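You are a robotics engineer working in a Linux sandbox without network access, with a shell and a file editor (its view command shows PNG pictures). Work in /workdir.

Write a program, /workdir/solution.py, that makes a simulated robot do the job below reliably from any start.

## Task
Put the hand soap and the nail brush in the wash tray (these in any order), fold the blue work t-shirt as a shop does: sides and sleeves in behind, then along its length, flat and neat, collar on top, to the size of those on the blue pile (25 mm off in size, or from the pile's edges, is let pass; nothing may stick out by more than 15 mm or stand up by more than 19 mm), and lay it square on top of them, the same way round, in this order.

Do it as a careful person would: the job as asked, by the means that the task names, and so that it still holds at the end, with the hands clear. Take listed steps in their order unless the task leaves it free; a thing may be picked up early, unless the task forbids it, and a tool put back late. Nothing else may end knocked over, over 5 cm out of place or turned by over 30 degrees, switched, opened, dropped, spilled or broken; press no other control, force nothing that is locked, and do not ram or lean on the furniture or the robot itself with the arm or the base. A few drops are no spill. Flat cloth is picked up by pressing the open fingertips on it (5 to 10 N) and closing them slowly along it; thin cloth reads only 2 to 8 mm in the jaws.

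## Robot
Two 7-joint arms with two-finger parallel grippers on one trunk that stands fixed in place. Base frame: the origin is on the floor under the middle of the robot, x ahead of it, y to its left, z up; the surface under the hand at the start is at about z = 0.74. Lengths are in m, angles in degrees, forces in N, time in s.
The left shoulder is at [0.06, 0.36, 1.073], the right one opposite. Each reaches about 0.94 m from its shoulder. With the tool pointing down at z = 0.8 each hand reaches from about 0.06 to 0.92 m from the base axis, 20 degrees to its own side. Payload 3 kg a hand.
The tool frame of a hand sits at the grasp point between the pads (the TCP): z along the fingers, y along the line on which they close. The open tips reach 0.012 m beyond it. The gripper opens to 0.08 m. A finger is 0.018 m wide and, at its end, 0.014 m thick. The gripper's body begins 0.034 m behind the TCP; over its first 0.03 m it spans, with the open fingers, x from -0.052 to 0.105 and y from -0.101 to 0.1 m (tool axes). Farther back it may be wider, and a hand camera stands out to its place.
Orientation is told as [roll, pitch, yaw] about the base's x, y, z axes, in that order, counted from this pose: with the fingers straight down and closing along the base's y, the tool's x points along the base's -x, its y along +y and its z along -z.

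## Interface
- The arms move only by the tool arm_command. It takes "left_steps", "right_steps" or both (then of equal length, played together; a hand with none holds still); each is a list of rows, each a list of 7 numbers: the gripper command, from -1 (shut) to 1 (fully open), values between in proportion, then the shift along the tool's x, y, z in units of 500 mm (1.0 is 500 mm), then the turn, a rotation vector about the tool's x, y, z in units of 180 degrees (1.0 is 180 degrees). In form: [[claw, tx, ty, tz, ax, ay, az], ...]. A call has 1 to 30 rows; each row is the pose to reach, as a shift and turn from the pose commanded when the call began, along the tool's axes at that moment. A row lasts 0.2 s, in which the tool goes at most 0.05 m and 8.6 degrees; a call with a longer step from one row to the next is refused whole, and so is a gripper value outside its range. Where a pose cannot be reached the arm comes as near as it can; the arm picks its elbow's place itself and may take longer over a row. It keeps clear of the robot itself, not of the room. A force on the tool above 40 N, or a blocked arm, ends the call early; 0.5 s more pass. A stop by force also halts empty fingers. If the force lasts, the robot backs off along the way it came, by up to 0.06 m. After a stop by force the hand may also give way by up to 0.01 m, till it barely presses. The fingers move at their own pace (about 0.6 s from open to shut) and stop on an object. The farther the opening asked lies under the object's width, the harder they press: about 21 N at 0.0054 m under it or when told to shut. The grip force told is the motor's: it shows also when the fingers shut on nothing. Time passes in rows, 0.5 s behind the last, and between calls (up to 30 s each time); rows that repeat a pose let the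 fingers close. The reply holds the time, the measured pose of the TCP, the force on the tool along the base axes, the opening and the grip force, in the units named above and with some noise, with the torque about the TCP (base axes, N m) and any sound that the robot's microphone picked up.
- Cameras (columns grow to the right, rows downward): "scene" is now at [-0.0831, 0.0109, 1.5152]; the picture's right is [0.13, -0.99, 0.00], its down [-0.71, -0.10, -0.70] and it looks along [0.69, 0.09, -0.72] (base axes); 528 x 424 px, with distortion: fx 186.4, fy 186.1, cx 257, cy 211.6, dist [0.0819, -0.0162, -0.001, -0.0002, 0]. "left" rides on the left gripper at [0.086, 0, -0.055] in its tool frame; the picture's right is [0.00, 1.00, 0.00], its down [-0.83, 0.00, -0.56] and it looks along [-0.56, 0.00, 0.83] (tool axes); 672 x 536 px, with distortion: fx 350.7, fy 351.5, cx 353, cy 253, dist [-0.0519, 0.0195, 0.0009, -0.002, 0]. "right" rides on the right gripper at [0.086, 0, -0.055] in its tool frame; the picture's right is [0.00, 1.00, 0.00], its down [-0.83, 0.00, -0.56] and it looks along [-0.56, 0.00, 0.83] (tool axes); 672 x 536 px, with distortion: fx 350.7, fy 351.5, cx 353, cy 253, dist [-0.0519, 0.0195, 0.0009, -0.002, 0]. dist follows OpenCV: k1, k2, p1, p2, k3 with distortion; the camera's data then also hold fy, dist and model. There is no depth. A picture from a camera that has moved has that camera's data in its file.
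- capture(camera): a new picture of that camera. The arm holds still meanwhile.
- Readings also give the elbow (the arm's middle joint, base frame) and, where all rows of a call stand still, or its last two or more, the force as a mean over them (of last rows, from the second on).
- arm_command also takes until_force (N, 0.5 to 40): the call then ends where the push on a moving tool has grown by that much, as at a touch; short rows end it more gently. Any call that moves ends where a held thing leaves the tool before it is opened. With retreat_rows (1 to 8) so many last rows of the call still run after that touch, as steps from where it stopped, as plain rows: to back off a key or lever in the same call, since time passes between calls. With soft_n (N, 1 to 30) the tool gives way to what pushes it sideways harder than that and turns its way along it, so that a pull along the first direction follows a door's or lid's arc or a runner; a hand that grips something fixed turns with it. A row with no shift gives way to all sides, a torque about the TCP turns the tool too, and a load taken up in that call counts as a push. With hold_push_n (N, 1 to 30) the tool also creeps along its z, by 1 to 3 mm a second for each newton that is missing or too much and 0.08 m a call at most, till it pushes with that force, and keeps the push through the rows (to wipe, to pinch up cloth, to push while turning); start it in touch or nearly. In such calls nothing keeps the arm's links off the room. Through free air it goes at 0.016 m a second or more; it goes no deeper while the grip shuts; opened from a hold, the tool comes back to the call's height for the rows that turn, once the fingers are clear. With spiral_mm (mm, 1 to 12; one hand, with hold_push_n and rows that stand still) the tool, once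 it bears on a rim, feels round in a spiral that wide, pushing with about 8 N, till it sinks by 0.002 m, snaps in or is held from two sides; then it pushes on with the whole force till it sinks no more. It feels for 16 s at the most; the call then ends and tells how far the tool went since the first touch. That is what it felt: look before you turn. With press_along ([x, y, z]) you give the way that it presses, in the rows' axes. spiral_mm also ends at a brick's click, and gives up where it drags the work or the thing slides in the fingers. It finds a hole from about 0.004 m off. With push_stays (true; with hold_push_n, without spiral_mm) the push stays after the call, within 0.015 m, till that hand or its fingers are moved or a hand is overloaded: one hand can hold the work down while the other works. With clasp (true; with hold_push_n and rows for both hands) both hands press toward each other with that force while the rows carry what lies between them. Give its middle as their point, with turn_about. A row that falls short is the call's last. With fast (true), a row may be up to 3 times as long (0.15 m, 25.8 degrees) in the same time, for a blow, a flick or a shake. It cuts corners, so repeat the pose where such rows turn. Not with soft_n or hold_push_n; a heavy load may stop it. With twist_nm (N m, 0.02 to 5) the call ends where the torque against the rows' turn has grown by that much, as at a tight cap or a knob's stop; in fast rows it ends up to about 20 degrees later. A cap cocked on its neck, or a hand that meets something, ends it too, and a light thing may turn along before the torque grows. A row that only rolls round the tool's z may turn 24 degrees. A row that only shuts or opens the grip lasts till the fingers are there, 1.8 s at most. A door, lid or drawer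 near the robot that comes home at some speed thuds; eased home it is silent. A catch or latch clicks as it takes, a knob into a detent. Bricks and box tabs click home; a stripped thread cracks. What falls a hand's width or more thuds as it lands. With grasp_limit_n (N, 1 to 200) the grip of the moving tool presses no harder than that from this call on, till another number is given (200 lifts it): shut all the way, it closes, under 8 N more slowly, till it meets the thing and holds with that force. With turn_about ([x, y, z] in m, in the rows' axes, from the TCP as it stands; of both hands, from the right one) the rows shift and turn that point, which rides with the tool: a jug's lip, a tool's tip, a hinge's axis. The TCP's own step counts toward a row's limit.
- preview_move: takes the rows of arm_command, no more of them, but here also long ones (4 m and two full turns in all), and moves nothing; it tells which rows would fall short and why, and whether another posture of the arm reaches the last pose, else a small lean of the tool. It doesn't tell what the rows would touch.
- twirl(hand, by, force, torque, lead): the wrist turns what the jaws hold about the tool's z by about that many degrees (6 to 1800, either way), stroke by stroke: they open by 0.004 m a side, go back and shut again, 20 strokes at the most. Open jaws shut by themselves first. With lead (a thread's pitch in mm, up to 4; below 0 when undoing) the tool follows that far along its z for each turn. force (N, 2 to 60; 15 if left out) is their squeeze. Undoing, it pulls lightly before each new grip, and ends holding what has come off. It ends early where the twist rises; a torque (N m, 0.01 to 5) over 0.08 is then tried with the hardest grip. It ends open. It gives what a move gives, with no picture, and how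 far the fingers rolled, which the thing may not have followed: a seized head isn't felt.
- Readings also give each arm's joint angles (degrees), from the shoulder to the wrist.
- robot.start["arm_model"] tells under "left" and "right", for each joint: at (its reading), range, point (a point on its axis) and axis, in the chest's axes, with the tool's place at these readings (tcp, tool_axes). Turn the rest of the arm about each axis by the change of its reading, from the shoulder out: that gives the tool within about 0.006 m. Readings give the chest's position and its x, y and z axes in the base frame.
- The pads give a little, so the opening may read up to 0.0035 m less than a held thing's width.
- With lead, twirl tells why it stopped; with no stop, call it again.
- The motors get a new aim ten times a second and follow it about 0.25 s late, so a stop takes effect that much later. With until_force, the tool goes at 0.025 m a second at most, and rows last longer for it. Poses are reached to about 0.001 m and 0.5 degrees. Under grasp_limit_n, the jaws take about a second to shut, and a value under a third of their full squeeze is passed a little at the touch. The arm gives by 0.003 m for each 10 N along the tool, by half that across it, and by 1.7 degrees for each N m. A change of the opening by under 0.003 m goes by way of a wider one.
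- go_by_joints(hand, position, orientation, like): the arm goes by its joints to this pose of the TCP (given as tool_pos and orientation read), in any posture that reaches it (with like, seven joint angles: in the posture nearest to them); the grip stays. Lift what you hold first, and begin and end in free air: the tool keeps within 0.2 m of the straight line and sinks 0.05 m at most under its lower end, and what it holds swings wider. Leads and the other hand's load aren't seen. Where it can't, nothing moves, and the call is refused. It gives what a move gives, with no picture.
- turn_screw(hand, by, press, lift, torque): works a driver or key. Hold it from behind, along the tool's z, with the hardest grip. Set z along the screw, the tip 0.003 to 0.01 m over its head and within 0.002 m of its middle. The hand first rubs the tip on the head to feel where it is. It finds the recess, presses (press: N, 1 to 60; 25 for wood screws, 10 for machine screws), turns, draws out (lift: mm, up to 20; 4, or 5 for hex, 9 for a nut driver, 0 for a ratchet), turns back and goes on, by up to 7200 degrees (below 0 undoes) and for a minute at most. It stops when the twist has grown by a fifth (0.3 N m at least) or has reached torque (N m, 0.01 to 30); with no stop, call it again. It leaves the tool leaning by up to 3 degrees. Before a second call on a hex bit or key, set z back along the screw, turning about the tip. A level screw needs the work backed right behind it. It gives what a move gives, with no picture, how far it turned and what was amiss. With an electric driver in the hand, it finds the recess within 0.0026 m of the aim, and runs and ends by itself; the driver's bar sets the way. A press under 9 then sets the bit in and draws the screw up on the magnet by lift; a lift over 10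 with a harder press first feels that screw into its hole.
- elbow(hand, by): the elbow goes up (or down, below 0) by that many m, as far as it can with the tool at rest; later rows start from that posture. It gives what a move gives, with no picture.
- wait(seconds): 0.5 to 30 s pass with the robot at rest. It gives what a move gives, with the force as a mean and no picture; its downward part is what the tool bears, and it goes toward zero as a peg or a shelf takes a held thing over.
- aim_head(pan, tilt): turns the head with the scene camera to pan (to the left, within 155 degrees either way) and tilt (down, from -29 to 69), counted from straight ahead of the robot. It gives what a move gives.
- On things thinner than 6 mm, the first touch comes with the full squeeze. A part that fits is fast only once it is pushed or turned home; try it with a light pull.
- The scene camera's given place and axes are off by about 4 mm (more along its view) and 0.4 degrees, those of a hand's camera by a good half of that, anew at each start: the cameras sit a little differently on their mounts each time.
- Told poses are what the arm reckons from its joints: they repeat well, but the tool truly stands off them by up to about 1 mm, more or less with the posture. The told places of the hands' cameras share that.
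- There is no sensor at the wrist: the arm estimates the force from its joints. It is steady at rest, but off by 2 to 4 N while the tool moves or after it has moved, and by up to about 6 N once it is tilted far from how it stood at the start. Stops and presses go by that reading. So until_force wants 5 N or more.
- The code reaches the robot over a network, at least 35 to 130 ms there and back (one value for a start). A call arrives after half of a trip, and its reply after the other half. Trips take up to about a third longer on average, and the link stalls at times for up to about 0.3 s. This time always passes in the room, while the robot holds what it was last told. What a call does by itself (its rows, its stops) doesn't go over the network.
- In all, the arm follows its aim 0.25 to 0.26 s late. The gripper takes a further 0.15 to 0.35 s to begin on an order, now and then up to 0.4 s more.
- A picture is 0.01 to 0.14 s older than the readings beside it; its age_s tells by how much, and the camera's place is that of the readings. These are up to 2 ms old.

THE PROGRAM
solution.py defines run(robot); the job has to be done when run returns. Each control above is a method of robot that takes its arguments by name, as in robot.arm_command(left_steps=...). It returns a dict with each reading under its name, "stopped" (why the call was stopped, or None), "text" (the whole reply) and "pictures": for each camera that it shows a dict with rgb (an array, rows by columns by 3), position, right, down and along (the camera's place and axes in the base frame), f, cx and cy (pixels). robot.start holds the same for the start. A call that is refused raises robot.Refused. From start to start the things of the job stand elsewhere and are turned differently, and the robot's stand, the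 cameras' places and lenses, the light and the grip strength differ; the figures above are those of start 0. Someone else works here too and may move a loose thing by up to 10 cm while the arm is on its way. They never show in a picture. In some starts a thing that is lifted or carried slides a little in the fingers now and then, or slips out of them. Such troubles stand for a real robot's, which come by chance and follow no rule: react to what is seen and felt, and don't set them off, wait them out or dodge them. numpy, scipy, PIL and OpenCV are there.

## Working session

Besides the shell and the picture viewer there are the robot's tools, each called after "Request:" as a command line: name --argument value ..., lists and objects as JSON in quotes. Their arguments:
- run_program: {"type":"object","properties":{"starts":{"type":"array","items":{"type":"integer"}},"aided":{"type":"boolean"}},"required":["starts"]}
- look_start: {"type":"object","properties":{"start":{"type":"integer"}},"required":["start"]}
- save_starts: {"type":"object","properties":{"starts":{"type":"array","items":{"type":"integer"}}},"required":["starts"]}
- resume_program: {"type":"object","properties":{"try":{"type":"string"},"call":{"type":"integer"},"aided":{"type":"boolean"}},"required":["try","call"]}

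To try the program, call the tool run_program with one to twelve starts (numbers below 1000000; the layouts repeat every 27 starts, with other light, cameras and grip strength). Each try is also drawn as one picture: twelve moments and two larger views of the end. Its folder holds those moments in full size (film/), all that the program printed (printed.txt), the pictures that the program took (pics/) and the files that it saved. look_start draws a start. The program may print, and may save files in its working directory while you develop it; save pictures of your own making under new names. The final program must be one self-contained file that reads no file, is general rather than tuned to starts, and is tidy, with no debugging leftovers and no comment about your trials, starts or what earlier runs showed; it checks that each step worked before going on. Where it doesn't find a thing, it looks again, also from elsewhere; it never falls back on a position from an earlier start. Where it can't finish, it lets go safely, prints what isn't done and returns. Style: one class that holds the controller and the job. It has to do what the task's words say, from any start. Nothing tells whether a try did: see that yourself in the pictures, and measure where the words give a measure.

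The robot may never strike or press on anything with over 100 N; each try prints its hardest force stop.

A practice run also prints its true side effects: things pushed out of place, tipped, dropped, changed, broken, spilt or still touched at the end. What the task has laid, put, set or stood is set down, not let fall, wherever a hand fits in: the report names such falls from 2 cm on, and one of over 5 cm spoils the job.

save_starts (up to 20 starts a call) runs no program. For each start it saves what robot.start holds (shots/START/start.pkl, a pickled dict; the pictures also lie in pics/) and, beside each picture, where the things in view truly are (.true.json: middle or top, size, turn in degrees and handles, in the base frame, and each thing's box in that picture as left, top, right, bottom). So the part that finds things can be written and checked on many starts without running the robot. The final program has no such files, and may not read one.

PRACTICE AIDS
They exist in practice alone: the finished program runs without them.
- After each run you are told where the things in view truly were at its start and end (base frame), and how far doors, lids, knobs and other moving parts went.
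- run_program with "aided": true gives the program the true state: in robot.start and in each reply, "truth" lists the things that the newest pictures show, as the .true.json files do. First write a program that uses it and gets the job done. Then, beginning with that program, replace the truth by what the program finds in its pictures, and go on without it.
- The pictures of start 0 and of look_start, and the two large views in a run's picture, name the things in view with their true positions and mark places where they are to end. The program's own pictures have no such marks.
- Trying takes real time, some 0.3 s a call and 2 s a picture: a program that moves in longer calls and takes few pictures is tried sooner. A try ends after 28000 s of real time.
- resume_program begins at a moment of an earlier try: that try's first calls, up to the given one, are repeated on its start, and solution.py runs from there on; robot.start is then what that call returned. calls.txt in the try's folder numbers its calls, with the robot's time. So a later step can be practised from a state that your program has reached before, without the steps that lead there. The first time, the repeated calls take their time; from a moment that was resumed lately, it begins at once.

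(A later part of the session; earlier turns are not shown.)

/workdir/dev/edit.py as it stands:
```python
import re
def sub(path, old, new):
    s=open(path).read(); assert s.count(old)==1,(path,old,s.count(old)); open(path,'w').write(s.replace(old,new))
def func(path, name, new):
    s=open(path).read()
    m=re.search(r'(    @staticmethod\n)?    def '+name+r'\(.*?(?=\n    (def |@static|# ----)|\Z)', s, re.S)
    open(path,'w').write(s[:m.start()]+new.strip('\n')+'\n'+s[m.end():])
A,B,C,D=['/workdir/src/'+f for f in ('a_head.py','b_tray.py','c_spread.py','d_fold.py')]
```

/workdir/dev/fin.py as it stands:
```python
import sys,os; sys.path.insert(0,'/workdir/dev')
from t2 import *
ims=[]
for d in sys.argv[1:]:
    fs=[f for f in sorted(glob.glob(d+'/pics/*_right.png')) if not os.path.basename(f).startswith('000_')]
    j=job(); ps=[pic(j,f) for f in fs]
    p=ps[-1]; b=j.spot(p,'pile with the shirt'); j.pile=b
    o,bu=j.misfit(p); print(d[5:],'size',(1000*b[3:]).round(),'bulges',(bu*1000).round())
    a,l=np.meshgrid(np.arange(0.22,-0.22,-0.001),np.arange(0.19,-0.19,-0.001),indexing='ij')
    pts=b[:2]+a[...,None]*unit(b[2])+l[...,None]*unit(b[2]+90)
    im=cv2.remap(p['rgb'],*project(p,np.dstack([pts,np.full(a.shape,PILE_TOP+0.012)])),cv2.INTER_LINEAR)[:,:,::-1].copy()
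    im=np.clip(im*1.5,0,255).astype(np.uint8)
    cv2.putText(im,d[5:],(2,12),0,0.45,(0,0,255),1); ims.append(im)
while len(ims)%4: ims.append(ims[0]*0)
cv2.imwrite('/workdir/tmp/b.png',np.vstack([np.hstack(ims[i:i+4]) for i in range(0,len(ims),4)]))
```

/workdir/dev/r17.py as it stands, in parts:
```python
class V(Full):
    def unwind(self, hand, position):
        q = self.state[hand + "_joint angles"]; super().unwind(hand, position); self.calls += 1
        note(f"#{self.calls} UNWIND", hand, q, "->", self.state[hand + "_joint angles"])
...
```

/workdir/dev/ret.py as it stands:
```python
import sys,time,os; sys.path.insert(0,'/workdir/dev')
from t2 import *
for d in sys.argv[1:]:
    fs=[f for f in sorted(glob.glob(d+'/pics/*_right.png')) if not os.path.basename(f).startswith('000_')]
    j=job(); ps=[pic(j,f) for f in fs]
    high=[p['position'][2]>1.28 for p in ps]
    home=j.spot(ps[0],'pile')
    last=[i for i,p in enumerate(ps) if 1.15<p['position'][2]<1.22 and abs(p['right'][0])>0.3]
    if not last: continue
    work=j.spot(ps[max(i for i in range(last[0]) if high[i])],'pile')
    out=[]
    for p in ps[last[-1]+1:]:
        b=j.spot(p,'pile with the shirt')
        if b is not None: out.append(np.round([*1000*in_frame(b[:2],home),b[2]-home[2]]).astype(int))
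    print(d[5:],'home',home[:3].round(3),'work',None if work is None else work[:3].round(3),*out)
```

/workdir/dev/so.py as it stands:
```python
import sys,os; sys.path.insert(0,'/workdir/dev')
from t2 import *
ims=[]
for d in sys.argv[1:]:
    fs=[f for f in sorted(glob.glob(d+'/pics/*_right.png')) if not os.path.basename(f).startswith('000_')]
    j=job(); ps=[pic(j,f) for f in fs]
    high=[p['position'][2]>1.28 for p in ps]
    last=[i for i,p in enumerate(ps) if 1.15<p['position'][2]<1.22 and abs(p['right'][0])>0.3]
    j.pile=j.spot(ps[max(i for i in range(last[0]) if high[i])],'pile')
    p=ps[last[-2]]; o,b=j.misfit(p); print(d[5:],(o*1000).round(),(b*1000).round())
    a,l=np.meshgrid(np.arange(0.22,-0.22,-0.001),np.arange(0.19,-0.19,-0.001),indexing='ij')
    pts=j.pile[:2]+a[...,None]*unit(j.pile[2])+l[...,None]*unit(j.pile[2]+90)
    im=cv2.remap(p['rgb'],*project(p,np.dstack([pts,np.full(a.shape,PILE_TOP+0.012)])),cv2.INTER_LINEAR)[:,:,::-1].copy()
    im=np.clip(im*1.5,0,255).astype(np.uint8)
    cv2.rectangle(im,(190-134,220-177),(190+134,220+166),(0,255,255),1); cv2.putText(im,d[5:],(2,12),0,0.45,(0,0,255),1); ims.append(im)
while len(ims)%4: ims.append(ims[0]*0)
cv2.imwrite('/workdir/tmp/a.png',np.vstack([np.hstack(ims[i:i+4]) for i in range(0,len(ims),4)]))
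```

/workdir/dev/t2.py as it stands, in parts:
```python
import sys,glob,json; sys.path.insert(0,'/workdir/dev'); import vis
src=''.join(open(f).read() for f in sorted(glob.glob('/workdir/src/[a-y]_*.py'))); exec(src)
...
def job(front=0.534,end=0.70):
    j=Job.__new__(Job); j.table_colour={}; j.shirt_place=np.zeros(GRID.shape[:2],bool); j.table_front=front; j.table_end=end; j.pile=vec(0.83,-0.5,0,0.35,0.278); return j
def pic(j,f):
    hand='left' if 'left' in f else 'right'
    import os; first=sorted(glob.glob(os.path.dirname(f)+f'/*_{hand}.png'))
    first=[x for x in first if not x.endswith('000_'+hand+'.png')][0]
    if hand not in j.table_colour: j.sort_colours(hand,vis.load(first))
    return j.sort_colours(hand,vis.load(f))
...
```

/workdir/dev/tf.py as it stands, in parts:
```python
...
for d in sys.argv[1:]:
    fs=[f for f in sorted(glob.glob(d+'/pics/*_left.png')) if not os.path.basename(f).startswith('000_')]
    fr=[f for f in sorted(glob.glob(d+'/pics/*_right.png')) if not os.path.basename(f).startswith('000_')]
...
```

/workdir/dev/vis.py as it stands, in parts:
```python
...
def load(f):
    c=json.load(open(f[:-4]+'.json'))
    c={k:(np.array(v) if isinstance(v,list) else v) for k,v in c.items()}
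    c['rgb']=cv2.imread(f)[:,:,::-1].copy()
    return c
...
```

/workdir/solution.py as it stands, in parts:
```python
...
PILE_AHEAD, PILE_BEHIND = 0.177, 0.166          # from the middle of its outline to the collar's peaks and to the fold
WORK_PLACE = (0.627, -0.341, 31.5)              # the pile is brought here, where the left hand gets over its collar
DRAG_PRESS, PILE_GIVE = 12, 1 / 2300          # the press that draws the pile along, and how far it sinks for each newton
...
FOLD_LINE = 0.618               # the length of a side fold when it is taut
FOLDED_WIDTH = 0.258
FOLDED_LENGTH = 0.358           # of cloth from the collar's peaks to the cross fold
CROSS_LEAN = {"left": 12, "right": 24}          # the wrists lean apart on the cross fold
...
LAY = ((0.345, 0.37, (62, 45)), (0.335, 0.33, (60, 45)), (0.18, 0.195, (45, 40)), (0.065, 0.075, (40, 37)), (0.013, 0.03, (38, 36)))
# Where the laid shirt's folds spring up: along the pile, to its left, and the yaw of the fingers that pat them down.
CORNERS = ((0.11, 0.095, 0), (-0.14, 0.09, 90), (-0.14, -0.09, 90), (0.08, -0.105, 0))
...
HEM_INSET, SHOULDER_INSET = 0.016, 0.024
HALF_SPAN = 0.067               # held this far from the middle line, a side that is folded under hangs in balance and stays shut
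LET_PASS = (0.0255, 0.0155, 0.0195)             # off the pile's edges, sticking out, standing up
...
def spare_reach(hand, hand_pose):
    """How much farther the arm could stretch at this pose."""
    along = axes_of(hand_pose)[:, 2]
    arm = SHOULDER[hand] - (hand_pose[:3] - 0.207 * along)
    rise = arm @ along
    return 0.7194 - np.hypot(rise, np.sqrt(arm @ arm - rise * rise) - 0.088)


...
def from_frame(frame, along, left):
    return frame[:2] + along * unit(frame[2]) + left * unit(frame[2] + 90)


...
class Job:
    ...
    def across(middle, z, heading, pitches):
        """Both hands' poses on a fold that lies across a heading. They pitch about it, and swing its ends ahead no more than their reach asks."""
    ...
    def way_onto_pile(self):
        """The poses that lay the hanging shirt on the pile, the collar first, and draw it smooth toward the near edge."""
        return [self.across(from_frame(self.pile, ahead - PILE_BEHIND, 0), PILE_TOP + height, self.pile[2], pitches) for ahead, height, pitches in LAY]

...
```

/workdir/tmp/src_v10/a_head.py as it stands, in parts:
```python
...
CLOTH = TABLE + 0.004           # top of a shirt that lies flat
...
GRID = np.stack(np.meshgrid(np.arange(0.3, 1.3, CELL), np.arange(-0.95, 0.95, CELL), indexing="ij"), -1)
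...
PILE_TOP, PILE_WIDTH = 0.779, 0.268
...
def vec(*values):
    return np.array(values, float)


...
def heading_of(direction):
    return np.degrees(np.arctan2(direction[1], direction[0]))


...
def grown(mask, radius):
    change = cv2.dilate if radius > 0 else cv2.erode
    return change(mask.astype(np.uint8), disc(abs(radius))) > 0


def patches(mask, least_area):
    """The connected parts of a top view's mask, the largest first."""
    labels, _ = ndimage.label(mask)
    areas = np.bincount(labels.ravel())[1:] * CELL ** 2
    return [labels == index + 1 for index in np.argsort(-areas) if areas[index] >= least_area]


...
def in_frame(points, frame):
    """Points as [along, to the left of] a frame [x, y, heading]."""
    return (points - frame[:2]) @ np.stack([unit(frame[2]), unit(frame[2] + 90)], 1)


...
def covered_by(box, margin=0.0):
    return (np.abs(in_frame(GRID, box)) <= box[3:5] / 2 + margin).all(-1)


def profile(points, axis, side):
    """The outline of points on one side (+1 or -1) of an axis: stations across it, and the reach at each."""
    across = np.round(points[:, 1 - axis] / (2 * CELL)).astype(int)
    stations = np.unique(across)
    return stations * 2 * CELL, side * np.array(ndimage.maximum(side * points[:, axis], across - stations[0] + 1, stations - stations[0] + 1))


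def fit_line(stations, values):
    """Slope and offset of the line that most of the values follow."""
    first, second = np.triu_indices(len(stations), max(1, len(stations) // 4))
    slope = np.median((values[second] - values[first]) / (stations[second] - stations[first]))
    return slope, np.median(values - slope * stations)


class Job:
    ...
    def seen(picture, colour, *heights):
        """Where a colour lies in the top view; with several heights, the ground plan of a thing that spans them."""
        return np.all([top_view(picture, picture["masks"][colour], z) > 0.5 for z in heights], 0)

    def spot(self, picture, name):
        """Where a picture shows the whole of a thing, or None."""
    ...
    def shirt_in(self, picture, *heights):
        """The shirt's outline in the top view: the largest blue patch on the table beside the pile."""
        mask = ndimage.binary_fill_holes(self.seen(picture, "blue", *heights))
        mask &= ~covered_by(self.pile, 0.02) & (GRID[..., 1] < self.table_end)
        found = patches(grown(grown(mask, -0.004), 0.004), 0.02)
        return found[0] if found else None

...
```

```bash
cd /workdir; cat dev/r17.py | head -40; ls runs | grep -c 037; python - <<'EOF'
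import sys,os; sys.path.insert(0,'/workdir/dev')
from t2 import *
np.set_printoptions(suppress=True,linewidth=200)
rows=[]
for d in sorted(glob.glob('runs/045_*')+glob.glob('runs/049_*')+glob.glob('runs/051_*')):
    fs=[f for f in sorted(glob.glob(d+'/pics/*_right.png')) if not os.path.basename(f).startswith('000_')]
    J=[json.load(open(f[:-4]+'.json')) for f in fs] if 'json' in globals() else None
    j=job(); ps=[pic(j,f) for f in fs]
    high=[p['position'][2]>1.28 for p in ps]
    last=[i for i,p in enumerate(ps) if 1.15<p['position'][2]<1.22 and abs(p['right'][0])>0.3]
    j.pile=j.spot(ps[max(i for i in range(last[0]) if high[i])],'pile')
    out=[]
    # each side from the picture that is taken nearest over it
    for p,side in ((ps[last[-3]],1),(ps[last[-1]],-1)):
        mask = ndimage.binary_fill_holes(j.seen(p, "blue", PILE_TOP + 0.012)) & covered_by(j.pile, 0.15)
        local = in_frame(GRID[patches(grown(grown(mask, -0.002), 0.002), 0)[0]], j.pile)
        st,re=profile(local,1,side)
        out+= [np.median(side*re[np.abs(st-a)<0.015]) for a in (-0.12,0,0.11)]+[(side*re).max()]
    out=np.array(out)*1000; rows.append(out)
    print(d[5:],'L',(out[:4]-134).round(),'R',(out[4:]-134).round(),'W',(out[:4]+out[4:]).round())
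rows=np.array(rows); print('mean',rows.mean(0).round(1)-134,'sd',rows.std(0).round(1)); W=rows[:,:4]+rows[:,4:]; print(W.mean(0).round(),W.std(0).round(1))
EOF
```

```text
class V(Full):
    def unwind(self, hand, position):
        q = self.state[hand + "_joint angles"]; super().unwind(hand, position); self.calls += 1
        note(f"#{self.calls} UNWIND", hand, q, "->", self.state[hand + "_joint angles"])
    def way_onto_pile(self):
        r = super().way_onto_pile(); note("   WAY", self.pile, r[0]["left"], r[0]["right"]); return r
    def return_pile(self):
        self.inspect()
        super().return_pile()


def run(robot):
    global FOLDED_WIDTH, HALF_SPAN, LAY
    j = V(robot)
    FOLDED_WIDTH, HALF_SPAN, top = VARIANTS[which(robot) % len(VARIANTS)]
    LAY = ((0.345, 0.37, top), (0.335, 0.33, (60, top[1])), *LAY[2:])
    note("VARIANT", FOLDED_WIDTH, HALF_SPAN, top); print("variant", FOLDED_WIDTH, HALF_SPAN, top)
    j.work()
    guarded(j, lambda: j.look_over(j.pile), lambda: note("   HOME"))


VARIANTS = ((0.27, 0.07, (62, 45)), (0.26, 0.066, (62, 45)), (0.26, 0.072, (60, 60)), (0.27, 0.07, (60, 60)))
12
045_start2025 L [5. 0. 1. 8.] R [2. 4. 5. 7.] W [275. 273. 274. 283.]
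045_start2032 L [ 3. 14. 18. 21.] R [3. 2. 4. 6.] W [274. 285. 289. 295.]
045_start2034 L [ 0. 12. 20. 21.] R [ 6. 10. 11. 13.] W [274. 289. 299. 303.]
045_start2040 L [-4.  5. 16. 18.] R [3. 4. 6. 8.] W [267. 277. 290. 294.]
045_start2043 L [-6. -0.  6.  9.] R [1. 2. 4. 5.] W [263. 270. 277. 283.]
045_start2044 L [4. 5. 1. 6.] R [ 2.  5.  7. 10.] W [274. 278. 277. 285.]
045_start2045 L [-6. -4.  1.  2.] R [2. 3. 5. 6.] W [264. 267. 273. 276.]
045_start2046 L [-6.  6. 11. 13.] R [2. 3. 5. 6.] W [264. 277. 285. 288.]
045_start2047 L [-7.  3. 17. 19.] R [2. 3. 6. 7.] W [263. 275. 291. 294.]
045_start2048 L [-5. -2.  4.  5.] R [0. 1. 5. 9.] W [263. 268. 277. 282.]
045_start2050 L [ 0.  3. 10. 11.] R [ 2.  5.  9. 10.] W [271. 276. 287. 289.]
045_start2051 L [-1. 11. 22. 23.] R [ 3.  6.  8. 10.] W [270. 286. 298. 302.]
049_start2053 L [-5. -2.  4.  4.] R [ 1.  7. 13. 14.] W [264. 273. 285. 286.]
049_start2055 L [ 5. 18. 17. 21.] R [2. 8. 5. 9.] W [275. 294. 289. 298.]
049_start2058 L [-0.  5. 19. 20.] R [2. 4. 5. 7.] W [270. 277. 293. 295.]
049_start2059 L [-6. -4.  4.  5.] R [0. 4. 5. 8.] W [262. 268. 278. 281.]
049_start2061 L [ 1. -3.  5.  6.] R [-0.  4.  9. 12.] W [268. 269. 283. 286.]
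049_start2064 L [-0.  5. 14. 19.] R [ 0.  8. 13. 15.] W [268. 282. 294. 302.]
049_start2066 L [-8. -6.  7.  8.] R [4. 4. 6. 7.] W [265. 266. 281. 283.]
049_start2069 L [-4.  6. 10. 13.] R [1. 4. 6. 7.] W [265. 278. 283. 288.]
049_start2070 L [-7.  0.  5.  9.] R [2. 2. 3. 5.] W [263. 270. 276. 282.]
049_start2072 L [-8. -4.  1.  2.] R [ 5. 14.  7. 15.] W [265. 278. 276. 286.]
049_start2076 L [-5.  3.  8. 11.] R [ 3. 15. 29. 31.] W [266. 285. 305. 311.]
049_start2077 L [ 3.  6. 12. 16.] R [ 2.  8.  6. 17.] W [273. 282. 286. 301.]
051_start2079 L [-4.  4.  8. 11.] R [3. 3. 5. 6.] W [267. 275. 281. 285.]
051_start2082 L [-6.  1.  9. 11.] R [ 5. 13. 19. 22.] W [267. 282. 295. 301.]
051_start2086 L [-9. -3.  6.  8.] R [ 6. 13. 11. 16.] W [265. 278. 285. 292.]
051_start2088 L [-3.  7. 19. 20.] R [-0.  6. 11. 12.] W [265. 281. 298. 300.]
051_start2091 L [-1. 12. 21. 23.] R [3. 4. 6. 8.] W [271. 284. 295. 298.]
051_start2093 L [-5. -2.  8. 12.] R [ 1. 11. 16. 16.] W [264. 277. 292. 296.]
051_start2094 L [ 1. 12. 18. 22.] R [4. 4. 6. 7.] W [273. 284. 292. 297.]
051_start2097 L [-4.  9. 17. 18.] R [1. 3. 5. 7.] W [265. 280. 290. 293.]
051_start2099 L [-7. -4.  1.  2.] R [ 0.  5.  3. 10.] W [262. 269. 272. 280.]
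051_start2102 L [-3.  2.  8.  9.] R [3. 6. 6. 9.] W [268. 277. 282. 286.]
051_start2103 L [ 7. 19. 30. 31.] R [0. 3. 5. 7.] W [276. 290. 303. 305.]
051_start2104 L [ 1. 11. 17. 19.] R [ 1.  5. 11. 12.] W [270. 284. 296. 299.]
mean [-2.4  4.1 11.  13.3  2.1  5.8  7.9 10.5] sd [4.2 6.3 7.2 7.1 1.7 3.5 5.  5.3]
[268. 278. 287. 292.] [4.2 6.8 8.7 8.3]
```

```bash
cd /workdir; cat dev/t2.py | head -30; python - <<'EOF'
import sys,os; sys.path.insert(0,'/workdir/dev')
from t2 import *
np.set_printoptions(suppress=True,linewidth=200)
rows=[]
for d in sorted(glob.glob('runs/049_*')+glob.glob('runs/051_*')):
    num=lambda f:int(os.path.basename(f)[:3])
    fs=[f for f in sorted(glob.glob(d+'/pics/*_right.png')) if num(f)]
    j=job(); ps=[pic(j,f) for f in fs]
    high=[p['position'][2]>1.28 for p in ps]
    last=[i for i,p in enumerate(ps) if 1.15<p['position'][2]<1.22 and abs(p['right'][0])>0.3]
    home=j.spot(ps[0],'pile')
    ls=[f for f in sorted(glob.glob(d+'/pics/*_left.png')) if 0<num(f)<num(fs[last[0]])]
    pic(j,ls[0]); p=pic(j,ls[-1]); j.pile=home; j.table_end=0.7 if '2104' not in d and '2077' not in d else 0.8
    m=j.shirt_in(p,CLOTH+0.004); pts=GRID[m]
    ys,far=profile(pts,0,1); near=profile(pts,0,-1)[1]
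    body=(ys>ys[0]+0.07)&(ys<ys[-1]-0.05); sl,off=fit_line(ys[body],(far+near)[body]/2)
    loc=in_frame(pts,vec(off,0,heading_of((-sl,-1)))); c=loc[np.abs(loc[:,1])<0.1,0].max()
    w=[np.ptp(loc[np.abs(loc[:,0]-c+a)<0.008,1])*1000 for a in (0.6,0.45,0.30,0.177,0.067)]
    j.pile=j.spot(ps[max(i for i in range(last[0]) if high[i])],'pile')
    out=[]
    for p,side in ((ps[last[-3]],1),(ps[last[-1]],-1)):
        mask = ndimage.binary_fill_holes(j.seen(p, "blue", PILE_TOP + 0.012)) & covered_by(j.pile, 0.15)
        local = in_frame(GRID[patches(grown(grown(mask, -0.002), 0.002), 0)[0]], j.pile)
        st,re=profile(local,1,side)
        out+= [np.median(side*re[np.abs(st-a)<0.015]) for a in (-0.12,0,0.11)]
    out=np.array(out)*1000; W=out[:3]+out[3:]; rows.append([*w,*W])
    print(d[5:],'strip',np.round(w),'final',W.round())
rows=np.array(rows); print(rows.mean(0).round(),rows.std(0).round(1)); print(np.corrcoef(rows[:,4],rows[:,7])[0,1],np.corrcoef(rows[:,3],rows[:,6])[0,1])
EOF
```

```text
import sys,glob,json; sys.path.insert(0,'/workdir/dev'); import vis
src=''.join(open(f).read() for f in sorted(glob.glob('/workdir/src/[a-y]_*.py'))); exec(src)
np.set_printoptions(suppress=True,precision=3,linewidth=200)
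def job(front=0.534,end=0.70):
    j=Job.__new__(Job); j.table_colour={}; j.shirt_place=np.zeros(GRID.shape[:2],bool); j.table_front=front; j.table_end=end; j.pile=vec(0.83,-0.5,0,0.35,0.278); return j
def pic(j,f):
    hand='left' if 'left' in f else 'right'
    import os; first=sorted(glob.glob(os.path.dirname(f)+f'/*_{hand}.png'))
    first=[x for x in first if not x.endswith('000_'+hand+'.png')][0]
    if hand not in j.table_colour: j.sort_colours(hand,vis.load(first))
    return j.sort_colours(hand,vis.load(f))
if __name__=='__main__':
    for f in '013_start17/pics/065_left.png 013_start0/pics/080_left.png 013_start11/pics/081_left.png 013_start15/pics/081_left.png 013_start25/pics/065_left.png 013_start3/pics/080_left.png'.split():
        j=job(); print(f,j.side_fold_line(j.shirt_in(pic(j,'/workdir/runs/'+f),CLOTH)))
    j=job(); j.pile=vec(0.631,-0.347,18.4,0.348,0.275); print(j.misfit(pic(j,'/workdir/runs/028_start17/pics/121_right.png')))
    j=job(); j.pile=vec(0.631,-0.347,18.4,0.348,0.275); print(j.misfit(pic(j,'/workdir/runs/028_start17/pics/094_right.png')))
    print(j.spot(pic(j,'/workdir/runs/028_start17/pics/121_right.png'),'pile'))
049_start2053 strip [248. 256. 264. 264. 258.] final [264. 273. 285.]
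049_start2055 strip [262. 266. 268. 274. 262.] final [275. 294. 289.]
049_start2058 strip [260. 262. 268. 266. 258.] final [270. 277. 293.]
049_start2059 strip [262. 264. 254. 254. 248.] final [262. 268. 278.]
049_start2061 strip [258. 256. 260. 262. 248.] final [268. 269. 283.]
049_start2064 strip [258. 262. 264. 264. 256.] final [268. 282. 294.]
049_start2066 strip [254. 254. 246. 250. 236.] final [265. 266. 281.]
049_start2069 strip [256. 260. 266. 262. 260.] final [265. 278. 283.]
049_start2070 strip [254. 254. 256. 258. 242.] final [263. 270. 276.]
049_start2072 strip [246. 254. 254. 258. 242.] final [265. 278. 276.]
049_start2076 strip [260. 260. 262. 264. 258.] final [266. 285. 305.]
049_start2077 strip [264. 268. 264. 264. 240.] final [273. 282. 286.]
051_start2079 strip [252. 248. 242. 252. 248.] final [267. 275. 281.]
051_start2082 strip [266. 272. 268. 270. 260.] final [267. 282. 295.]
051_start2086 strip [258. 264. 264. 270. 264.] final [265. 278. 285.]
051_start2088 strip [260. 260. 264. 264. 254.] final [265. 281. 298.]
051_start2091 strip [264. 262. 266. 266. 262.] final [271. 284. 295.]
051_start2093 strip [262. 262. 260. 264. 254.] final [264. 277. 292.]
051_start2094 strip [254. 254. 260. 262. 258.] final [273. 284. 292.]
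051_start2097 strip [260. 258. 256. 256. 252.] final [265. 280. 290.]
051_start2099 strip [262. 256. 252. 246. 236.] final [262. 269. 272.]
051_start2102 strip [264. 268. 262. 256. 258.] final [268. 277. 282.]
051_start2103 strip [264. 264. 274. 274. 264.] final [276. 290. 303.]
051_start2104 strip [270. 258. 252. 250. 240.] final [270. 284. 296.]
[259. 260. 260. 261. 252. 267. 278. 288.] [5.5 5.4 7.3 7.3 8.8 3.9 6.8 8.5]
0.574641937423788 0.6552225255278159
```

```bash
cd /workdir; python - <<'EOF'
import sys; sys.path.insert(0,'dev')
from edit import *
sub(A,"FOLDED_WIDTH = 0.258\n","FOLDED_WIDTH = 0.249            # less than the pile's, since the side folds open a little while the shirt hangs\n")
sub(A,"HALF_SPAN = 0.067 ","HALF_SPAN = 0.064 ")
sub(A,"WORK_PLACE = (0.627, -0.341, 31.5)","WORK_PLACE = (0.625, -0.336, 31.5)")
sub(A,"# Where the laid shirt's folds spring up","LAY_RIGHT = 0.003               # the left side fold opens more than the right one, so the shirt is laid this far to the right\n# Where the laid shirt's folds spring up")
sub(D,'''        return [self.across(from_frame(self.pile, ahead - PILE_BEHIND, 0), PILE_TOP + height, self.pile[2], pitches) for ahead, height, pitches in LAY]''',
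'''        return [self.across(from_frame(self.pile, ahead - PILE_BEHIND, -LAY_RIGHT), PILE_TOP + height, self.pile[2], pitches)
                for ahead, height, pitches in LAY]''')
EOF
diff -r tmp/src_v10 src; cat src/[a-z]_*.py > solution.py; python -c "import ast;ast.parse(open('solution.py').read())"; rm -rf tmp/src_v11; cp -r src tmp/src_v11; cp solution.py tmp/sol_v11.py
python - <<'EOF'
import sys; sys.path.insert(0,'/workdir/dev')
from t2 import *
j=job()
for p in ((0.612,-0.347,35.4),(0.627,-0.338,36.8),(0.609,-0.363,38.7),(0.62,-0.331,36)):
    j.pile=vec(p[0]-0.002,p[1]+0.005,p[2],0.35,0.278)
    print([round(min(spare_reach(h,q) for h,q in k.items()),3) for k in j.way_onto_pile()], j.way_onto_pile()[0]['left'][3:].round())
EOF
```

```text
diff -r tmp/src_v10/a_head.py src/a_head.py
40c40
< WORK_PLACE = (0.627, -0.341, 31.5)              # the pile is brought here, where the left hand gets over its collar
---
> WORK_PLACE = (0.625, -0.336, 31.5)              # the pile is brought here, where the left hand gets over its collar
51c51
< FOLDED_WIDTH = 0.258
---
> FOLDED_WIDTH = 0.249            # less than the pile's, since the side folds open a little while the shirt hangs
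55a56
> LAY_RIGHT = 0.003               # the left side fold opens more than the right one, so the shirt is laid this far to the right
61c62
< HALF_SPAN = 0.067               # held this far from the middle line, a side that is folded under hangs in balance and stays shut
---
> HALF_SPAN = 0.064               # held this far from the middle line, a side that is folded under hangs in balance and stays shut
diff -r tmp/src_v10/d_fold.py src/d_fold.py
96c96,97
<         return [self.across(from_frame(self.pile, ahead - PILE_BEHIND, 0), PILE_TOP + height, self.pile[2], pitches) for ahead, height, pitches in LAY]
---
>         return [self.across(from_frame(self.pile, ahead - PILE_BEHIND, -LAY_RIGHT), PILE_TOP + height, self.pile[2], pitches)
>                 for ahead, height, pitches in LAY]
[np.float64(0.013), np.float64(0.009), np.float64(0.016), np.float64(0.01), np.float64(0.009)] [-66.  60.  19.]
[np.float64(0.011), np.float64(0.012), np.float64(0.013), np.float64(0.011), np.float64(0.009)] [-64.  59.  21.]
[np.float64(0.009), np.float64(0.01), np.float64(0.01), np.float64(0.011), np.float64(0.004)] [-65.  59.  21.]
[np.float64(0.009), np.float64(0.016), np.float64(0.025), np.float64(0.01), np.float64(0.01)] [-61.  58.  24.]
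```

Request:
run_program --starts '[2107,2108,2110,2111,2112,2114,2116,2119,2122,2125,2127,2132]'

```text
start 2107: the program ran to its end; ended at 401 s after 180 calls; force stops 0; side effects: none; picture: runs/052_start2107/film.png
truly, at the start (base frame, m): hand soap middle [0.606, -0.103, 0.752], turned -61.0 degrees; wash tray top [0.695, 0.33, 0.744], turned -90.0 degrees; nail brush middle [0.589, -0.272, 0.753], turned -77.0 degrees; blue work t-shirt middle [0.768, -0.025, 0.764], its own corners (two of the hem, then the upper outer ends) [[0.737, 0.15, 0.75], [0.764, 0.064, 0.741], [0.823, 0.102, 0.741], [0.798, 0.021, 0.784]], the middle of its top edge [0.762, 0.011, 0.776], 22% lying open; wash tray middle [0.695, 0.33, 0.751], turned -90.0 degrees
truly, at the end (base frame, m): hand soap middle [0.725, 0.326, 0.756], turned -91.0 degrees; wash tray top [0.693, 0.329, 0.744], turned -90.0 degrees; nail brush middle [0.66, 0.329, 0.757], turned -90.0 degrees; blue work t-shirt middle [0.794, -0.423, 0.792], its own corners (two of the hem, then the upper outer ends) [[0.945, -0.375, 0.783], [0.938, -0.503, 0.795], [0.869, -0.415, 0.785], [0.877, -0.474, 0.803]], the middle of its top edge [0.974, -0.437, 0.781], 27% lying open
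The shirt lies on the pile: its edges are within 8 mm of the pile's, it sticks out by 5 mm and stands up by 10 mm.

start 2108: the program ran to its end; ended at 366 s after 167 calls; force stops 0; side effects: none; picture: runs/052_start2108/film.png
truly, at the start (base frame, m): hand soap middle [0.591, -0.099, 0.752], turned -73.0 degrees; wash tray top [0.695, 0.33, 0.744], turned -90.0 degrees; nail brush middle [0.585, -0.294, 0.753], turned -99.0 degrees; blue work t-shirt middle [0.768, -0.025, 0.764], its own corners (two of the hem, then the upper outer ends) [[0.737, 0.15, 0.75], [0.764, 0.064, 0.741], [0.823, 0.102, 0.741], [0.798, 0.021, 0.784]], the middle of its top edge [0.762, 0.011, 0.776], 22% lying open; wash tray middle [0.695, 0.33, 0.751], turned -90.0 degrees
truly, at the end (base frame, m): hand soap middle [0.722, 0.327, 0.756], turned -89.0 degrees; wash tray top [0.696, 0.329, 0.744], turned -89.0 degrees; nail brush middle [0.659, 0.33, 0.757], turned -90.0 degrees; blue work t-shirt middle [0.809, -0.47, 0.791], its own corners (two of the hem, then the upper outer ends) [[0.954, -0.446, 0.787], [0.942, -0.58, 0.789], [0.896, -0.485, 0.785], [0.896, -0.523, 0.797]], the middle of its top edge [0.993, -0.471, 0.781], 29% lying open
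The shirt lies on the pile: its edges are within 11 mm of the pile's, it sticks out by 14 mm and stands up by 8 mm.

start 2110: the program ran to its end; ended at 475 s after 218 calls; force stops 2, the hardest at 40 N; side effects: none; picture: runs/052_start2110/film.png
truly, at the start (base frame, m): hand soap middle [0.667, -0.247, 0.752], turned -103.0 degrees; wash tray top [0.695, 0.33, 0.744], turned -90.0 degrees; nail brush middle [0.585, -0.322, 0.753], turned -85.0 degrees; blue work t-shirt middle [0.768, -0.025, 0.764], its own corners (two of the hem, then the upper outer ends) [[0.737, 0.15, 0.75], [0.764, 0.064, 0.741], [0.823, 0.102, 0.741], [0.798, 0.021, 0.784]], the middle of its top edge [0.762, 0.011, 0.776], 22% lying open; wash tray middle [0.695, 0.33, 0.751], turned -90.0 degrees; folded blue t-shirt middle [0.8, -0.54, 0.769], turned -94.0 degrees; folded blue t-shirt middle [0.804, -0.554, 0.749], turned -97.0 degrees
truly, at the end (base frame, m): hand soap middle [0.725, 0.33, 0.756], turned -90.0 degrees; wash tray top [0.697, 0.332, 0.744], turned -90.0 degrees; nail brush middle [0.659, 0.332, 0.757], turned -90.0 degrees; blue work t-shirt middle [0.78, -0.535, 0.792], its own corners (two of the hem, then the upper outer ends) [[0.926, -0.51, 0.783], [0.92, -0.591, 0.786], [0.873, -0.529, 0.787], [0.846, -0.61, 0.793]], the middle of its top edge [0.955, -0.525, 0.781], 26% lying open
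The shirt lies on the pile: its edges are within 7 mm of the pile's, it sticks out by 9 mm and stands up by 8 mm.

start 2111: the program ran to its end; ended at 424 s after 201 calls; force stops 0; side effects: none; picture: runs/052_start2111/film.png
truly, at the start (base frame, m): hand soap middle [0.675, -0.236, 0.752], turned -81.0 degrees; wash tray top [0.695, 0.33, 0.744], turned -90.0 degrees; nail brush middle [0.591, -0.268, 0.753], turned -115.0 degrees; blue work t-shirt middle [0.768, -0.025, 0.764], its own corners (two of the hem, then the upper outer ends) [[0.737, 0.151, 0.75], [0.764, 0.064, 0.741], [0.823, 0.102, 0.741], [0.798, 0.022, 0.784]], the middle of its top edge [0.762, 0.011, 0.776], 22% lying open; wash tray middle [0.695, 0.33, 0.751], turned -90.0 degrees; folded blue t-shirt middle [0.809, -0.52, 0.769], turned -101.0 degrees; folded blue t-shirt middle [0.811, -0.527, 0.749], turned -103.0 degrees
truly, at the end (base frame, m): hand soap middle [0.721, 0.33, 0.756], turned -91.0 degrees; wash tray top [0.693, 0.333, 0.744], turned -90.0 degrees; nail brush middle [0.657, 0.332, 0.757], turned -90.0 degrees; blue work t-shirt middle [0.785, -0.528, 0.79], its own corners (two of the hem, then the upper outer ends) [[0.933, -0.509, 0.788], [0.917, -0.625, 0.787], [0.868, -0.551, 0.784], [0.858, -0.593, 0.798]], the middle of its top edge [0.957, -0.563, 0.781], 27% lying open
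The shirt lies on the pile: its edges are within 8 mm of the pile's, it sticks out by 7 mm and stands up by 11 mm.

start 2112: the program ran to its end; ended at 408 s after 195 calls; force stops 2, the hardest at 40 N; side effects: none; picture: runs/052_start2112/film.png
truly, at the start (base frame, m): hand soap middle [0.608, -0.086, 0.752], turned -81.0 degrees; wash tray top [0.695, 0.33, 0.744], turned -90.0 degrees; nail brush middle [0.61, -0.217, 0.753], turned -84.0 degrees; blue work t-shirt middle [0.768, -0.025, 0.764], its own corners (two of the hem, then the upper outer ends) [[0.737, 0.151, 0.75], [0.764, 0.064, 0.741], [0.823, 0.102, 0.741], [0.798, 0.022, 0.784]], the middle of its top edge [0.762, 0.011, 0.776], 22% lying open; wash tray middle [0.695, 0.33, 0.751], turned -90.0 degrees; folded blue t-shirt middle [0.85, -0.462, 0.769], turned -94.0 degrees; folded blue t-shirt middle [0.855, -0.475, 0.749], turned -96.0 degrees
truly, at the end (base frame, m): hand soap middle [0.727, 0.324, 0.756], turned -90.0 degrees; wash tray top [0.699, 0.328, 0.744], turned -90.0 degrees; nail brush middle [0.661, 0.327, 0.757], turned -91.0 degrees; blue work t-shirt middle [0.825, -0.48, 0.791], its own corners (two of the hem, then the upper outer ends) [[0.962, -0.461, 0.789], [0.963, -0.57, 0.784], [0.892, -0.47, 0.79], [0.931, -0.534, 0.795]], the middle of its top edge [0.999, -0.495, 0.781], 27% lying open
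The shirt lies on the pile: its edges are within 14 mm of the pile's, it sticks out by 5 mm and stands up by 10 mm.

start 2114: the program ran to its end; ended at 369 s after 172 calls; force stops 0; side effects: none; picture: runs/052_start2114/film.png
truly, at the start (base frame, m): hand soap middle [0.609, -0.075, 0.752], turned -69.0 degrees; wash tray top [0.695, 0.33, 0.744], turned -90.0 degrees; nail brush middle [0.633, -0.225, 0.753], turned -119.0 degrees; blue work t-shirt middle [0.768, -0.025, 0.764], its own corners (two of the hem, then the upper outer ends) [[0.737, 0.151, 0.75], [0.764, 0.064, 0.741], [0.823, 0.102, 0.741], [0.798, 0.022, 0.784]], the middle of its top edge [0.762, 0.011, 0.776], 22% lying open; wash tray middle [0.695, 0.33, 0.751], turned -90.0 degrees
truly, at the end (base frame, m): hand soap middle [0.721, 0.324, 0.756], turned -90.0 degrees; wash tray top [0.695, 0.326, 0.744], turned -90.0 degrees; nail brush middle [0.657, 0.325, 0.757], turned -90.0 degrees; blue work t-shirt middle [0.743, -0.525, 0.79], its own corners (two of the hem, then the upper outer ends) [[0.883, -0.461, 0.785], [0.896, -0.56, 0.786], [0.842, -0.535, 0.788], [0.835, -0.565, 0.8]], the middle of its top edge [0.909, -0.464, 0.781], 28% lying open
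The shirt lies on the pile: its edges are within 15 mm of the pile's, it sticks out by 8 mm and stands up by 8 mm.

start 2116: the program ran to its end; ended at 417 s after 202 calls; force stops 0; side effects: none; picture: runs/052_start2116/film.png
truly, at the start (base frame, m): hand soap middle [0.626, -0.198, 0.752], turned -69.0 degrees; wash tray top [0.695, 0.33, 0.744], turned -90.0 degrees; nail brush middle [0.6, -0.3, 0.753], turned -94.0 degrees; blue work t-shirt middle [0.768, -0.025, 0.764], its own corners (two of the hem, then the upper outer ends) [[0.737, 0.151, 0.75], [0.764, 0.064, 0.741], [0.823, 0.102, 0.741], [0.798, 0.022, 0.784]], the middle of its top edge [0.762, 0.011, 0.776], 22% lying open; wash tray middle [0.695, 0.33, 0.751], turned -90.0 degrees
truly, at the end (base frame, m): hand soap middle [0.724, 0.328, 0.756], turned -89.0 degrees; wash tray top [0.697, 0.328, 0.744], turned -90.0 degrees; nail brush middle [0.663, 0.326, 0.757], turned -89.0 degrees; blue work t-shirt middle [0.771, -0.522, 0.791], its own corners (two of the hem, then the upper outer ends) [[0.914, -0.473, 0.791], [0.923, -0.587, 0.799], [0.848, -0.523, 0.784], [0.851, -0.59, 0.8]], the middle of its top edge [0.947, -0.497, 0.781], 27% lying open
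The shirt lies on the pile: its edges are within 11 mm of the pile's, it sticks out by 7 mm and stands up by 11 mm.

start 2119: the program ran to its end; ended at 379 s after 175 calls; force stops 1, the hardest at 40 N; side effects: none; picture: runs/052_start2119/film.png
truly, at the start (base frame, m): hand soap middle [0.607, -0.181, 0.752], turned -85.0 degrees; wash tray top [0.695, 0.33, 0.744], turned -90.0 degrees; nail brush middle [0.669, -0.236, 0.753], turned -92.0 degrees; blue work t-shirt middle [0.768, -0.025, 0.764], its own corners (two of the hem, then the upper outer ends) [[0.737, 0.15, 0.75], [0.764, 0.064, 0.741], [0.823, 0.102, 0.741], [0.798, 0.021, 0.784]], the middle of its top edge [0.762, 0.011, 0.776], 22% lying open; wash tray middle [0.695, 0.33, 0.751], turned -90.0 degrees
truly, at the end (base frame, m): hand soap middle [0.724, 0.325, 0.756], turned -89.0 degrees; wash tray top [0.695, 0.332, 0.744], turned -90.0 degrees; nail brush middle [0.66, 0.333, 0.757], turned -90.0 degrees; blue work t-shirt middle [0.844, -0.478, 0.791], its own corners (two of the hem, then the upper outer ends) [[0.999, -0.437, 0.793], [0.994, -0.565, 0.788], [0.922, -0.49, 0.784], [0.93, -0.547, 0.795]], the middle of its top edge [1.02, -0.472, 0.781], 27% lying open
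The shirt lies on the pile: its edges are within 8 mm of the pile's, it sticks out by 9 mm and stands up by 8 mm.

start 2122: the program ran to its end; ended at 430 s after 206 calls; force stops 1, the hardest at 40 N; side effects: none; picture: runs/052_start2122/film.png
truly, at the start (base frame, m): hand soap middle [0.689, -0.287, 0.752], turned -58.0 degrees; wash tray top [0.695, 0.33, 0.744], turned -90.0 degrees; nail brush middle [0.609, -0.25, 0.753], turned -99.0 degrees; blue work t-shirt middle [0.768, -0.025, 0.764], its own corners (two of the hem, then the upper outer ends) [[0.737, 0.15, 0.75], [0.764, 0.064, 0.741], [0.823, 0.102, 0.741], [0.798, 0.021, 0.784]], the middle of its top edge [0.762, 0.011, 0.776], 22% lying open; wash tray middle [0.695, 0.33, 0.751], turned -90.0 degrees; folded blue t-shirt middle [0.829, -0.508, 0.769], turned -96.0 degrees; folded blue t-shirt middle [0.832, -0.522, 0.749], turned -99.0 degrees
truly, at the end (base frame, m): hand soap middle [0.721, 0.333, 0.756], turned -90.0 degrees; wash tray top [0.692, 0.331, 0.744], turned -90.0 degrees; nail brush middle [0.656, 0.329, 0.757], turned -90.0 degrees; blue work t-shirt middle [0.801, -0.51, 0.791], its own corners (two of the hem, then the upper outer ends) [[0.956, -0.472, 0.789], [0.94, -0.568, 0.786], [0.895, -0.523, 0.784], [0.866, -0.58, 0.793]], the middle of its top edge [0.978, -0.51, 0.781], 27% lying open
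The shirt lies on the pile: its edges are within 8 mm of the pile's, it sticks out by 6 mm and stands up by 15 mm.

start 2125: the program ran to its end; ended at 400 s after 194 calls; force stops 1, the hardest at 40 N; side effects: none; picture: runs/052_start2125/film.png
truly, at the start (base frame, m): hand soap middle [0.69, -0.267, 0.752], turned -82.0 degrees; wash tray top [0.695, 0.33, 0.744], turned -90.0 degrees; nail brush middle [0.608, -0.252, 0.753], turned -92.0 degrees; blue work t-shirt middle [0.768, -0.025, 0.764], its own corners (two of the hem, then the upper outer ends) [[0.737, 0.15, 0.75], [0.764, 0.064, 0.741], [0.823, 0.102, 0.741], [0.798, 0.021, 0.784]], the middle of its top edge [0.762, 0.011, 0.776], 22% lying open; wash tray middle [0.695, 0.33, 0.751], turned -90.0 degrees; folded blue t-shirt middle [0.792, -0.533, 0.769], turned -93.0 degrees
truly, at the end (base frame, m): hand soap middle [0.726, 0.331, 0.756], turned -90.0 degrees; wash tray top [0.697, 0.329, 0.744], turned -90.0 degrees; nail brush middle [0.659, 0.326, 0.757], turned -90.0 degrees; blue work t-shirt middle [0.752, -0.539, 0.791], its own corners (two of the hem, then the upper outer ends) [[0.917, -0.468, 0.785], [0.899, -0.61, 0.789], [0.836, -0.533, 0.785], [0.829, -0.603, 0.796]], the middle of its top edge [0.926, -0.544, 0.781], 27% lying open
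The shirt lies on the pile: its edges are within 9 mm of the pile's, it sticks out by 9 mm and stands up by 7 mm.

start 2127: the program ran to its end; ended at 395 s after 181 calls; force stops 0; side effects: none; picture: runs/052_start2127/film.png
truly, at the start (base frame, m): hand soap middle [0.601, -0.145, 0.752], turned -121.0 degrees; wash tray top [0.695, 0.33, 0.744], turned -90.0 degrees; nail brush middle [0.658, -0.279, 0.753], turned -94.0 degrees; blue work t-shirt middle [0.768, -0.025, 0.764], its own corners (two of the hem, then the upper outer ends) [[0.737, 0.15, 0.75], [0.764, 0.064, 0.741], [0.823, 0.102, 0.741], [0.798, 0.021, 0.784]], the middle of its top edge [0.762, 0.011, 0.776], 22% lying open; wash tray middle [0.695, 0.33, 0.751], turned -90.0 degrees
truly, at the end (base frame, m): hand soap middle [0.722, 0.325, 0.756], turned -91.0 degrees; wash tray top [0.693, 0.331, 0.744], turned -90.0 degrees; nail brush middle [0.658, 0.331, 0.757], turned -90.0 degrees; blue work t-shirt middle [0.802, -0.49, 0.791], its own corners (two of the hem, then the upper outer ends) [[0.96, -0.48, 0.791], [0.96, -0.601, 0.791], [0.871, -0.506, 0.784], [0.879, -0.554, 0.802]], the middle of its top edge [0.967, -0.49, 0.787], 26% lying open
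The shirt lies on the pile: its edges are within 8 mm of the pile's, it sticks out by 10 mm and stands up by 8 mm.

start 2132: the program ran to its end; ended at 426 s after 197 calls; force stops 1, the hardest at 40 N; side effects: none; picture: runs/052_start2132/film.png
truly, at the start (base frame, m): hand soap middle [0.63, -0.143, 0.752], turned -93.0 degrees; wash tray top [0.695, 0.33, 0.744], turned -90.0 degrees; nail brush middle [0.674, -0.285, 0.753], turned -93.0 degrees; blue work t-shirt middle [0.768, -0.025, 0.764], its own corners (two of the hem, then the upper outer ends) [[0.737, 0.151, 0.75], [0.764, 0.064, 0.741], [0.823, 0.102, 0.741], [0.798, 0.022, 0.784]], the middle of its top edge [0.762, 0.011, 0.776], 22% lying open; wash tray middle [0.695, 0.33, 0.751], turned -90.0 degrees; folded blue t-shirt middle [0.794, -0.542, 0.769], turned -71.0 degrees
truly, at the end (base frame, m): hand soap middle [0.717, 0.323, 0.756], turned -92.0 degrees; wash tray top [0.695, 0.331, 0.744], turned -90.0 degrees; nail brush middle [0.655, 0.33, 0.757], turned -90.0 degrees; blue work t-shirt middle [0.768, -0.544, 0.79], its own corners (two of the hem, then the upper outer ends) [[0.888, -0.458, 0.789], [0.909, -0.571, 0.797], [0.841, -0.555, 0.784], [0.879, -0.53, 0.785]], the middle of its top edge [0.933, -0.488, 0.781], 29% lying open
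Not done: the shirt does not lie neatly folded on the pile (its edges are within 9 mm of the pile's, it sticks out by 16 mm and stands up by 11 mm).
```

```bash
cd /workdir; cat > dev/wd.py <<'EOF'
import sys,os; sys.path.insert(0,'/workdir/dev')
from t2 import *
np.set_printoptions(suppress=True,linewidth=200)
rows=[]
for d in sys.argv[1:]:
    fs=[f for f in sorted(glob.glob(d+'/pics/*_right.png')) if not os.path.basename(f).startswith('000_')]
    j=job(); ps=[pic(j,f) for f in fs]
    high=[p['position'][2]>1.28 for p in ps]
    last=[i for i,p in enumerate(ps) if 1.15<p['position'][2]<1.22 and abs(p['right'][0])>0.3]
    j.pile=j.spot(ps[max(i for i in range(last[0]) if high[i])],'pile')
    out=[]
    for p,side in ((ps[last[-3]],1),(ps[last[-1]],-1)):
        mask = ndimage.binary_fill_holes(j.seen(p, "blue", PILE_TOP + 0.012)) & covered_by(j.pile, 0.15)
        local = in_frame(GRID[patches(grown(grown(mask, -0.002), 0.002), 0)[0]], j.pile)
        st,re=profile(local,1,side)
        out+= [np.median(side*re[np.abs(st-a)<0.015]) for a in (-0.12,0,0.11)]+[(side*re).max()]
    out=np.array(out)*1000; rows.append(out)
    print(d[5:],'L',(out[:4]-134).round(),'R',(out[4:]-134).round(),'W',(out[:4]+out[4:]).round())
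rows=np.array(rows); print('mean',rows.mean(0).round(1)-134,'sd',rows.std(0).round(1)); W=rows[:,:4]+rows[:,4:]; print(W.mean(0).round(),W.std(0).round(1))
EOF
python dev/wd.py runs/052_* & python dev/ret.py runs/052_* > tmp/r.txt & python dev/so.py runs/052_* > tmp/s.txt & python dev/fin.py runs/052_* > tmp/f.txt; wait; cat tmp/r.txt tmp/s.txt tmp/f.txt
```

```text
052_start2107 L [-7. -5.  1.  1.] R [ 3. 10.  7. 13.] W [264. 274. 276. 282.]
052_start2108 L [-8.  3. 16. 16.] R [ 6. 10. 11. 13.] W [266. 281. 295. 298.]
052_start2110 L [-4. -2.  4.  4.] R [-0. -0.  3.  4.] W [263. 266. 275. 277.]
052_start2111 L [-6. -2.  4.  5.] R [ 1.  7. 11. 13.] W [263. 274. 283. 286.]
052_start2112 L [-6. -4.  2.  3.] R [ 2. 14. 13. 18.] W [264. 278. 283. 289.]
052_start2114 L [-8.  5. 15. 16.] R [4. 5. 8. 9.] W [263. 277. 291. 293.]
052_start2116 L [-7.  1.  1.  6.] R [ 3. 10. 10. 13.] W [265. 279. 279. 287.]
052_start2119 L [-8. -4.  1.  2.] R [2. 4. 6. 9.] W [263. 268. 276. 279.]
052_start2122 L [-7. -2.  1.  3.] R [3. 2. 6. 7.] W [263. 268. 275. 278.]
052_start2125 L [-6. -2.  3.  3.] R [0. 3. 4. 5.] W [262. 269. 275. 276.]
052_start2127 L [ 2.  6. 13. 14.] R [-2. -1.  2.  3.] W [268. 273. 283. 285.]
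052_start2132 L [-3.  6. 19. 21.] R [ 4. 10. 10. 16.] W [270. 284. 297. 305.]
mean [-5.6  0.1  6.6  7.9  2.2  6.2  7.6 10.3] sd [2.8 3.7 6.8 6.5 2.1 4.5 3.4 4.7]
[265. 274. 282. 286.] [2.2 5.5 7.8 8.4]
052_start2107 home [ 0.801 -0.414 -1.13 ] work [ 0.622 -0.332 35.739] [-135  -28   13] [ -5 -13   2]
052_start2108 home [ 0.812 -0.466 -7.368] work [ 0.618 -0.339 36.562] [-148  -26   16] [-4 -5  4]
052_start2110 home [ 0.786 -0.542 -4.959] work [ 0.611 -0.347 36.081] [-195  175   39] [-138   59   11] [-132   -2    0] [-2  5  2]
052_start2111 home [  0.793  -0.519 -11.391] work [ 0.614 -0.346 38.537] [-116  -29   12] [ -3 -13   3]
052_start2112 home [ 0.833 -0.469 -4.494] work [ 0.614 -0.347 34.463] [-231   96   37] [-174  -30   10] [-24 -19   3] [ -6 -16   3]
052_start2114 home [ 0.756 -0.529 11.19 ] work [ 0.612 -0.333 35.237] [-68   6   2] [-15  10   4]
052_start2116 home [ 0.78  -0.52   4.479] work [ 0.625 -0.329 34.831] [-87  -4  -1] [-7 -1  1]
052_start2119 home [ 0.848 -0.475 -3.882] work [ 0.617 -0.339 35.833] [-185  -22    7] [-37  -8   4] [-8 -3  3]
052_start2122 home [ 0.809 -0.507 -6.554] work [ 0.614 -0.341 36.285] [-143  -17    7] [-8 -4  3]
052_start2125 home [ 0.774 -0.529 -3.425] work [ 0.618 -0.334 36.279] [-100   -5    1] [-19  -6   2]
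052_start2127 home [ 0.811 -0.497 -6.016] work [ 0.631 -0.327 35.954] [-136   -5    6] [-10   9   3]
052_start2132 home [ 0.775 -0.547 18.247] work [ 0.618 -0.326 34.629] [-65 176  11] [-44   2   0] [-10   6   3]
052_start2107 [-6.  8.  7.  3.] [3. 5. 2.]
052_start2108 [ 4. 11. 11.  9.] [14.  3.  4.]
052_start2110 [-4. -5.  7.  5.] [9. 2. 2.]
052_start2111 [-5.  7.  8.  2.] [7. 6. 4.]
052_start2112 [-6. 14.  7.  6.] [5. 5. 3.]
052_start2114 [ 7. -0. 15. -0.] [8. 3. 2.]
052_start2116 [-2.  9. 11.  2.] [7. 4. 2.]
052_start2119 [-8.  4.  7. -1.] [9. 3. 2.]
052_start2122 [-3.  1.  8. -3.] [6. 6. 1.]
052_start2125 [-4.  1.  9. -4.] [9. 4. 3.]
052_start2127 [ 5. -3.  8. -8.] [10.  6.  1.]
052_start2132 [6. 9. 7. 1.] [16.  7.  3.]
052_start2107 size [335. 274.] bulges [8. 7. 3.]
052_start2108 size [341. 287.] bulges [8. 6. 2.]
052_start2110 size [335. 263.] bulges [7. 4. 2.]
052_start2111 size [336. 278.] bulges [6. 6. 3.]
052_start2112 size [332. 278.] bulges [7. 6. 2.]
052_start2114 size [332. 275.] bulges [7. 5. 3.]
052_start2116 size [335. 279.] bulges [8. 5. 3.]
052_start2119 size [329. 268.] bulges [5. 5. 2.]
052_start2122 size [328. 272.] bulges [6. 9. 2.]
052_start2125 size [335. 270.] bulges [9. 5. 2.]
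052_start2127 size [321. 275.] bulges [7. 5. 2.]
052_start2132 size [335. 289.] bulges [10.  7.  3.]
```

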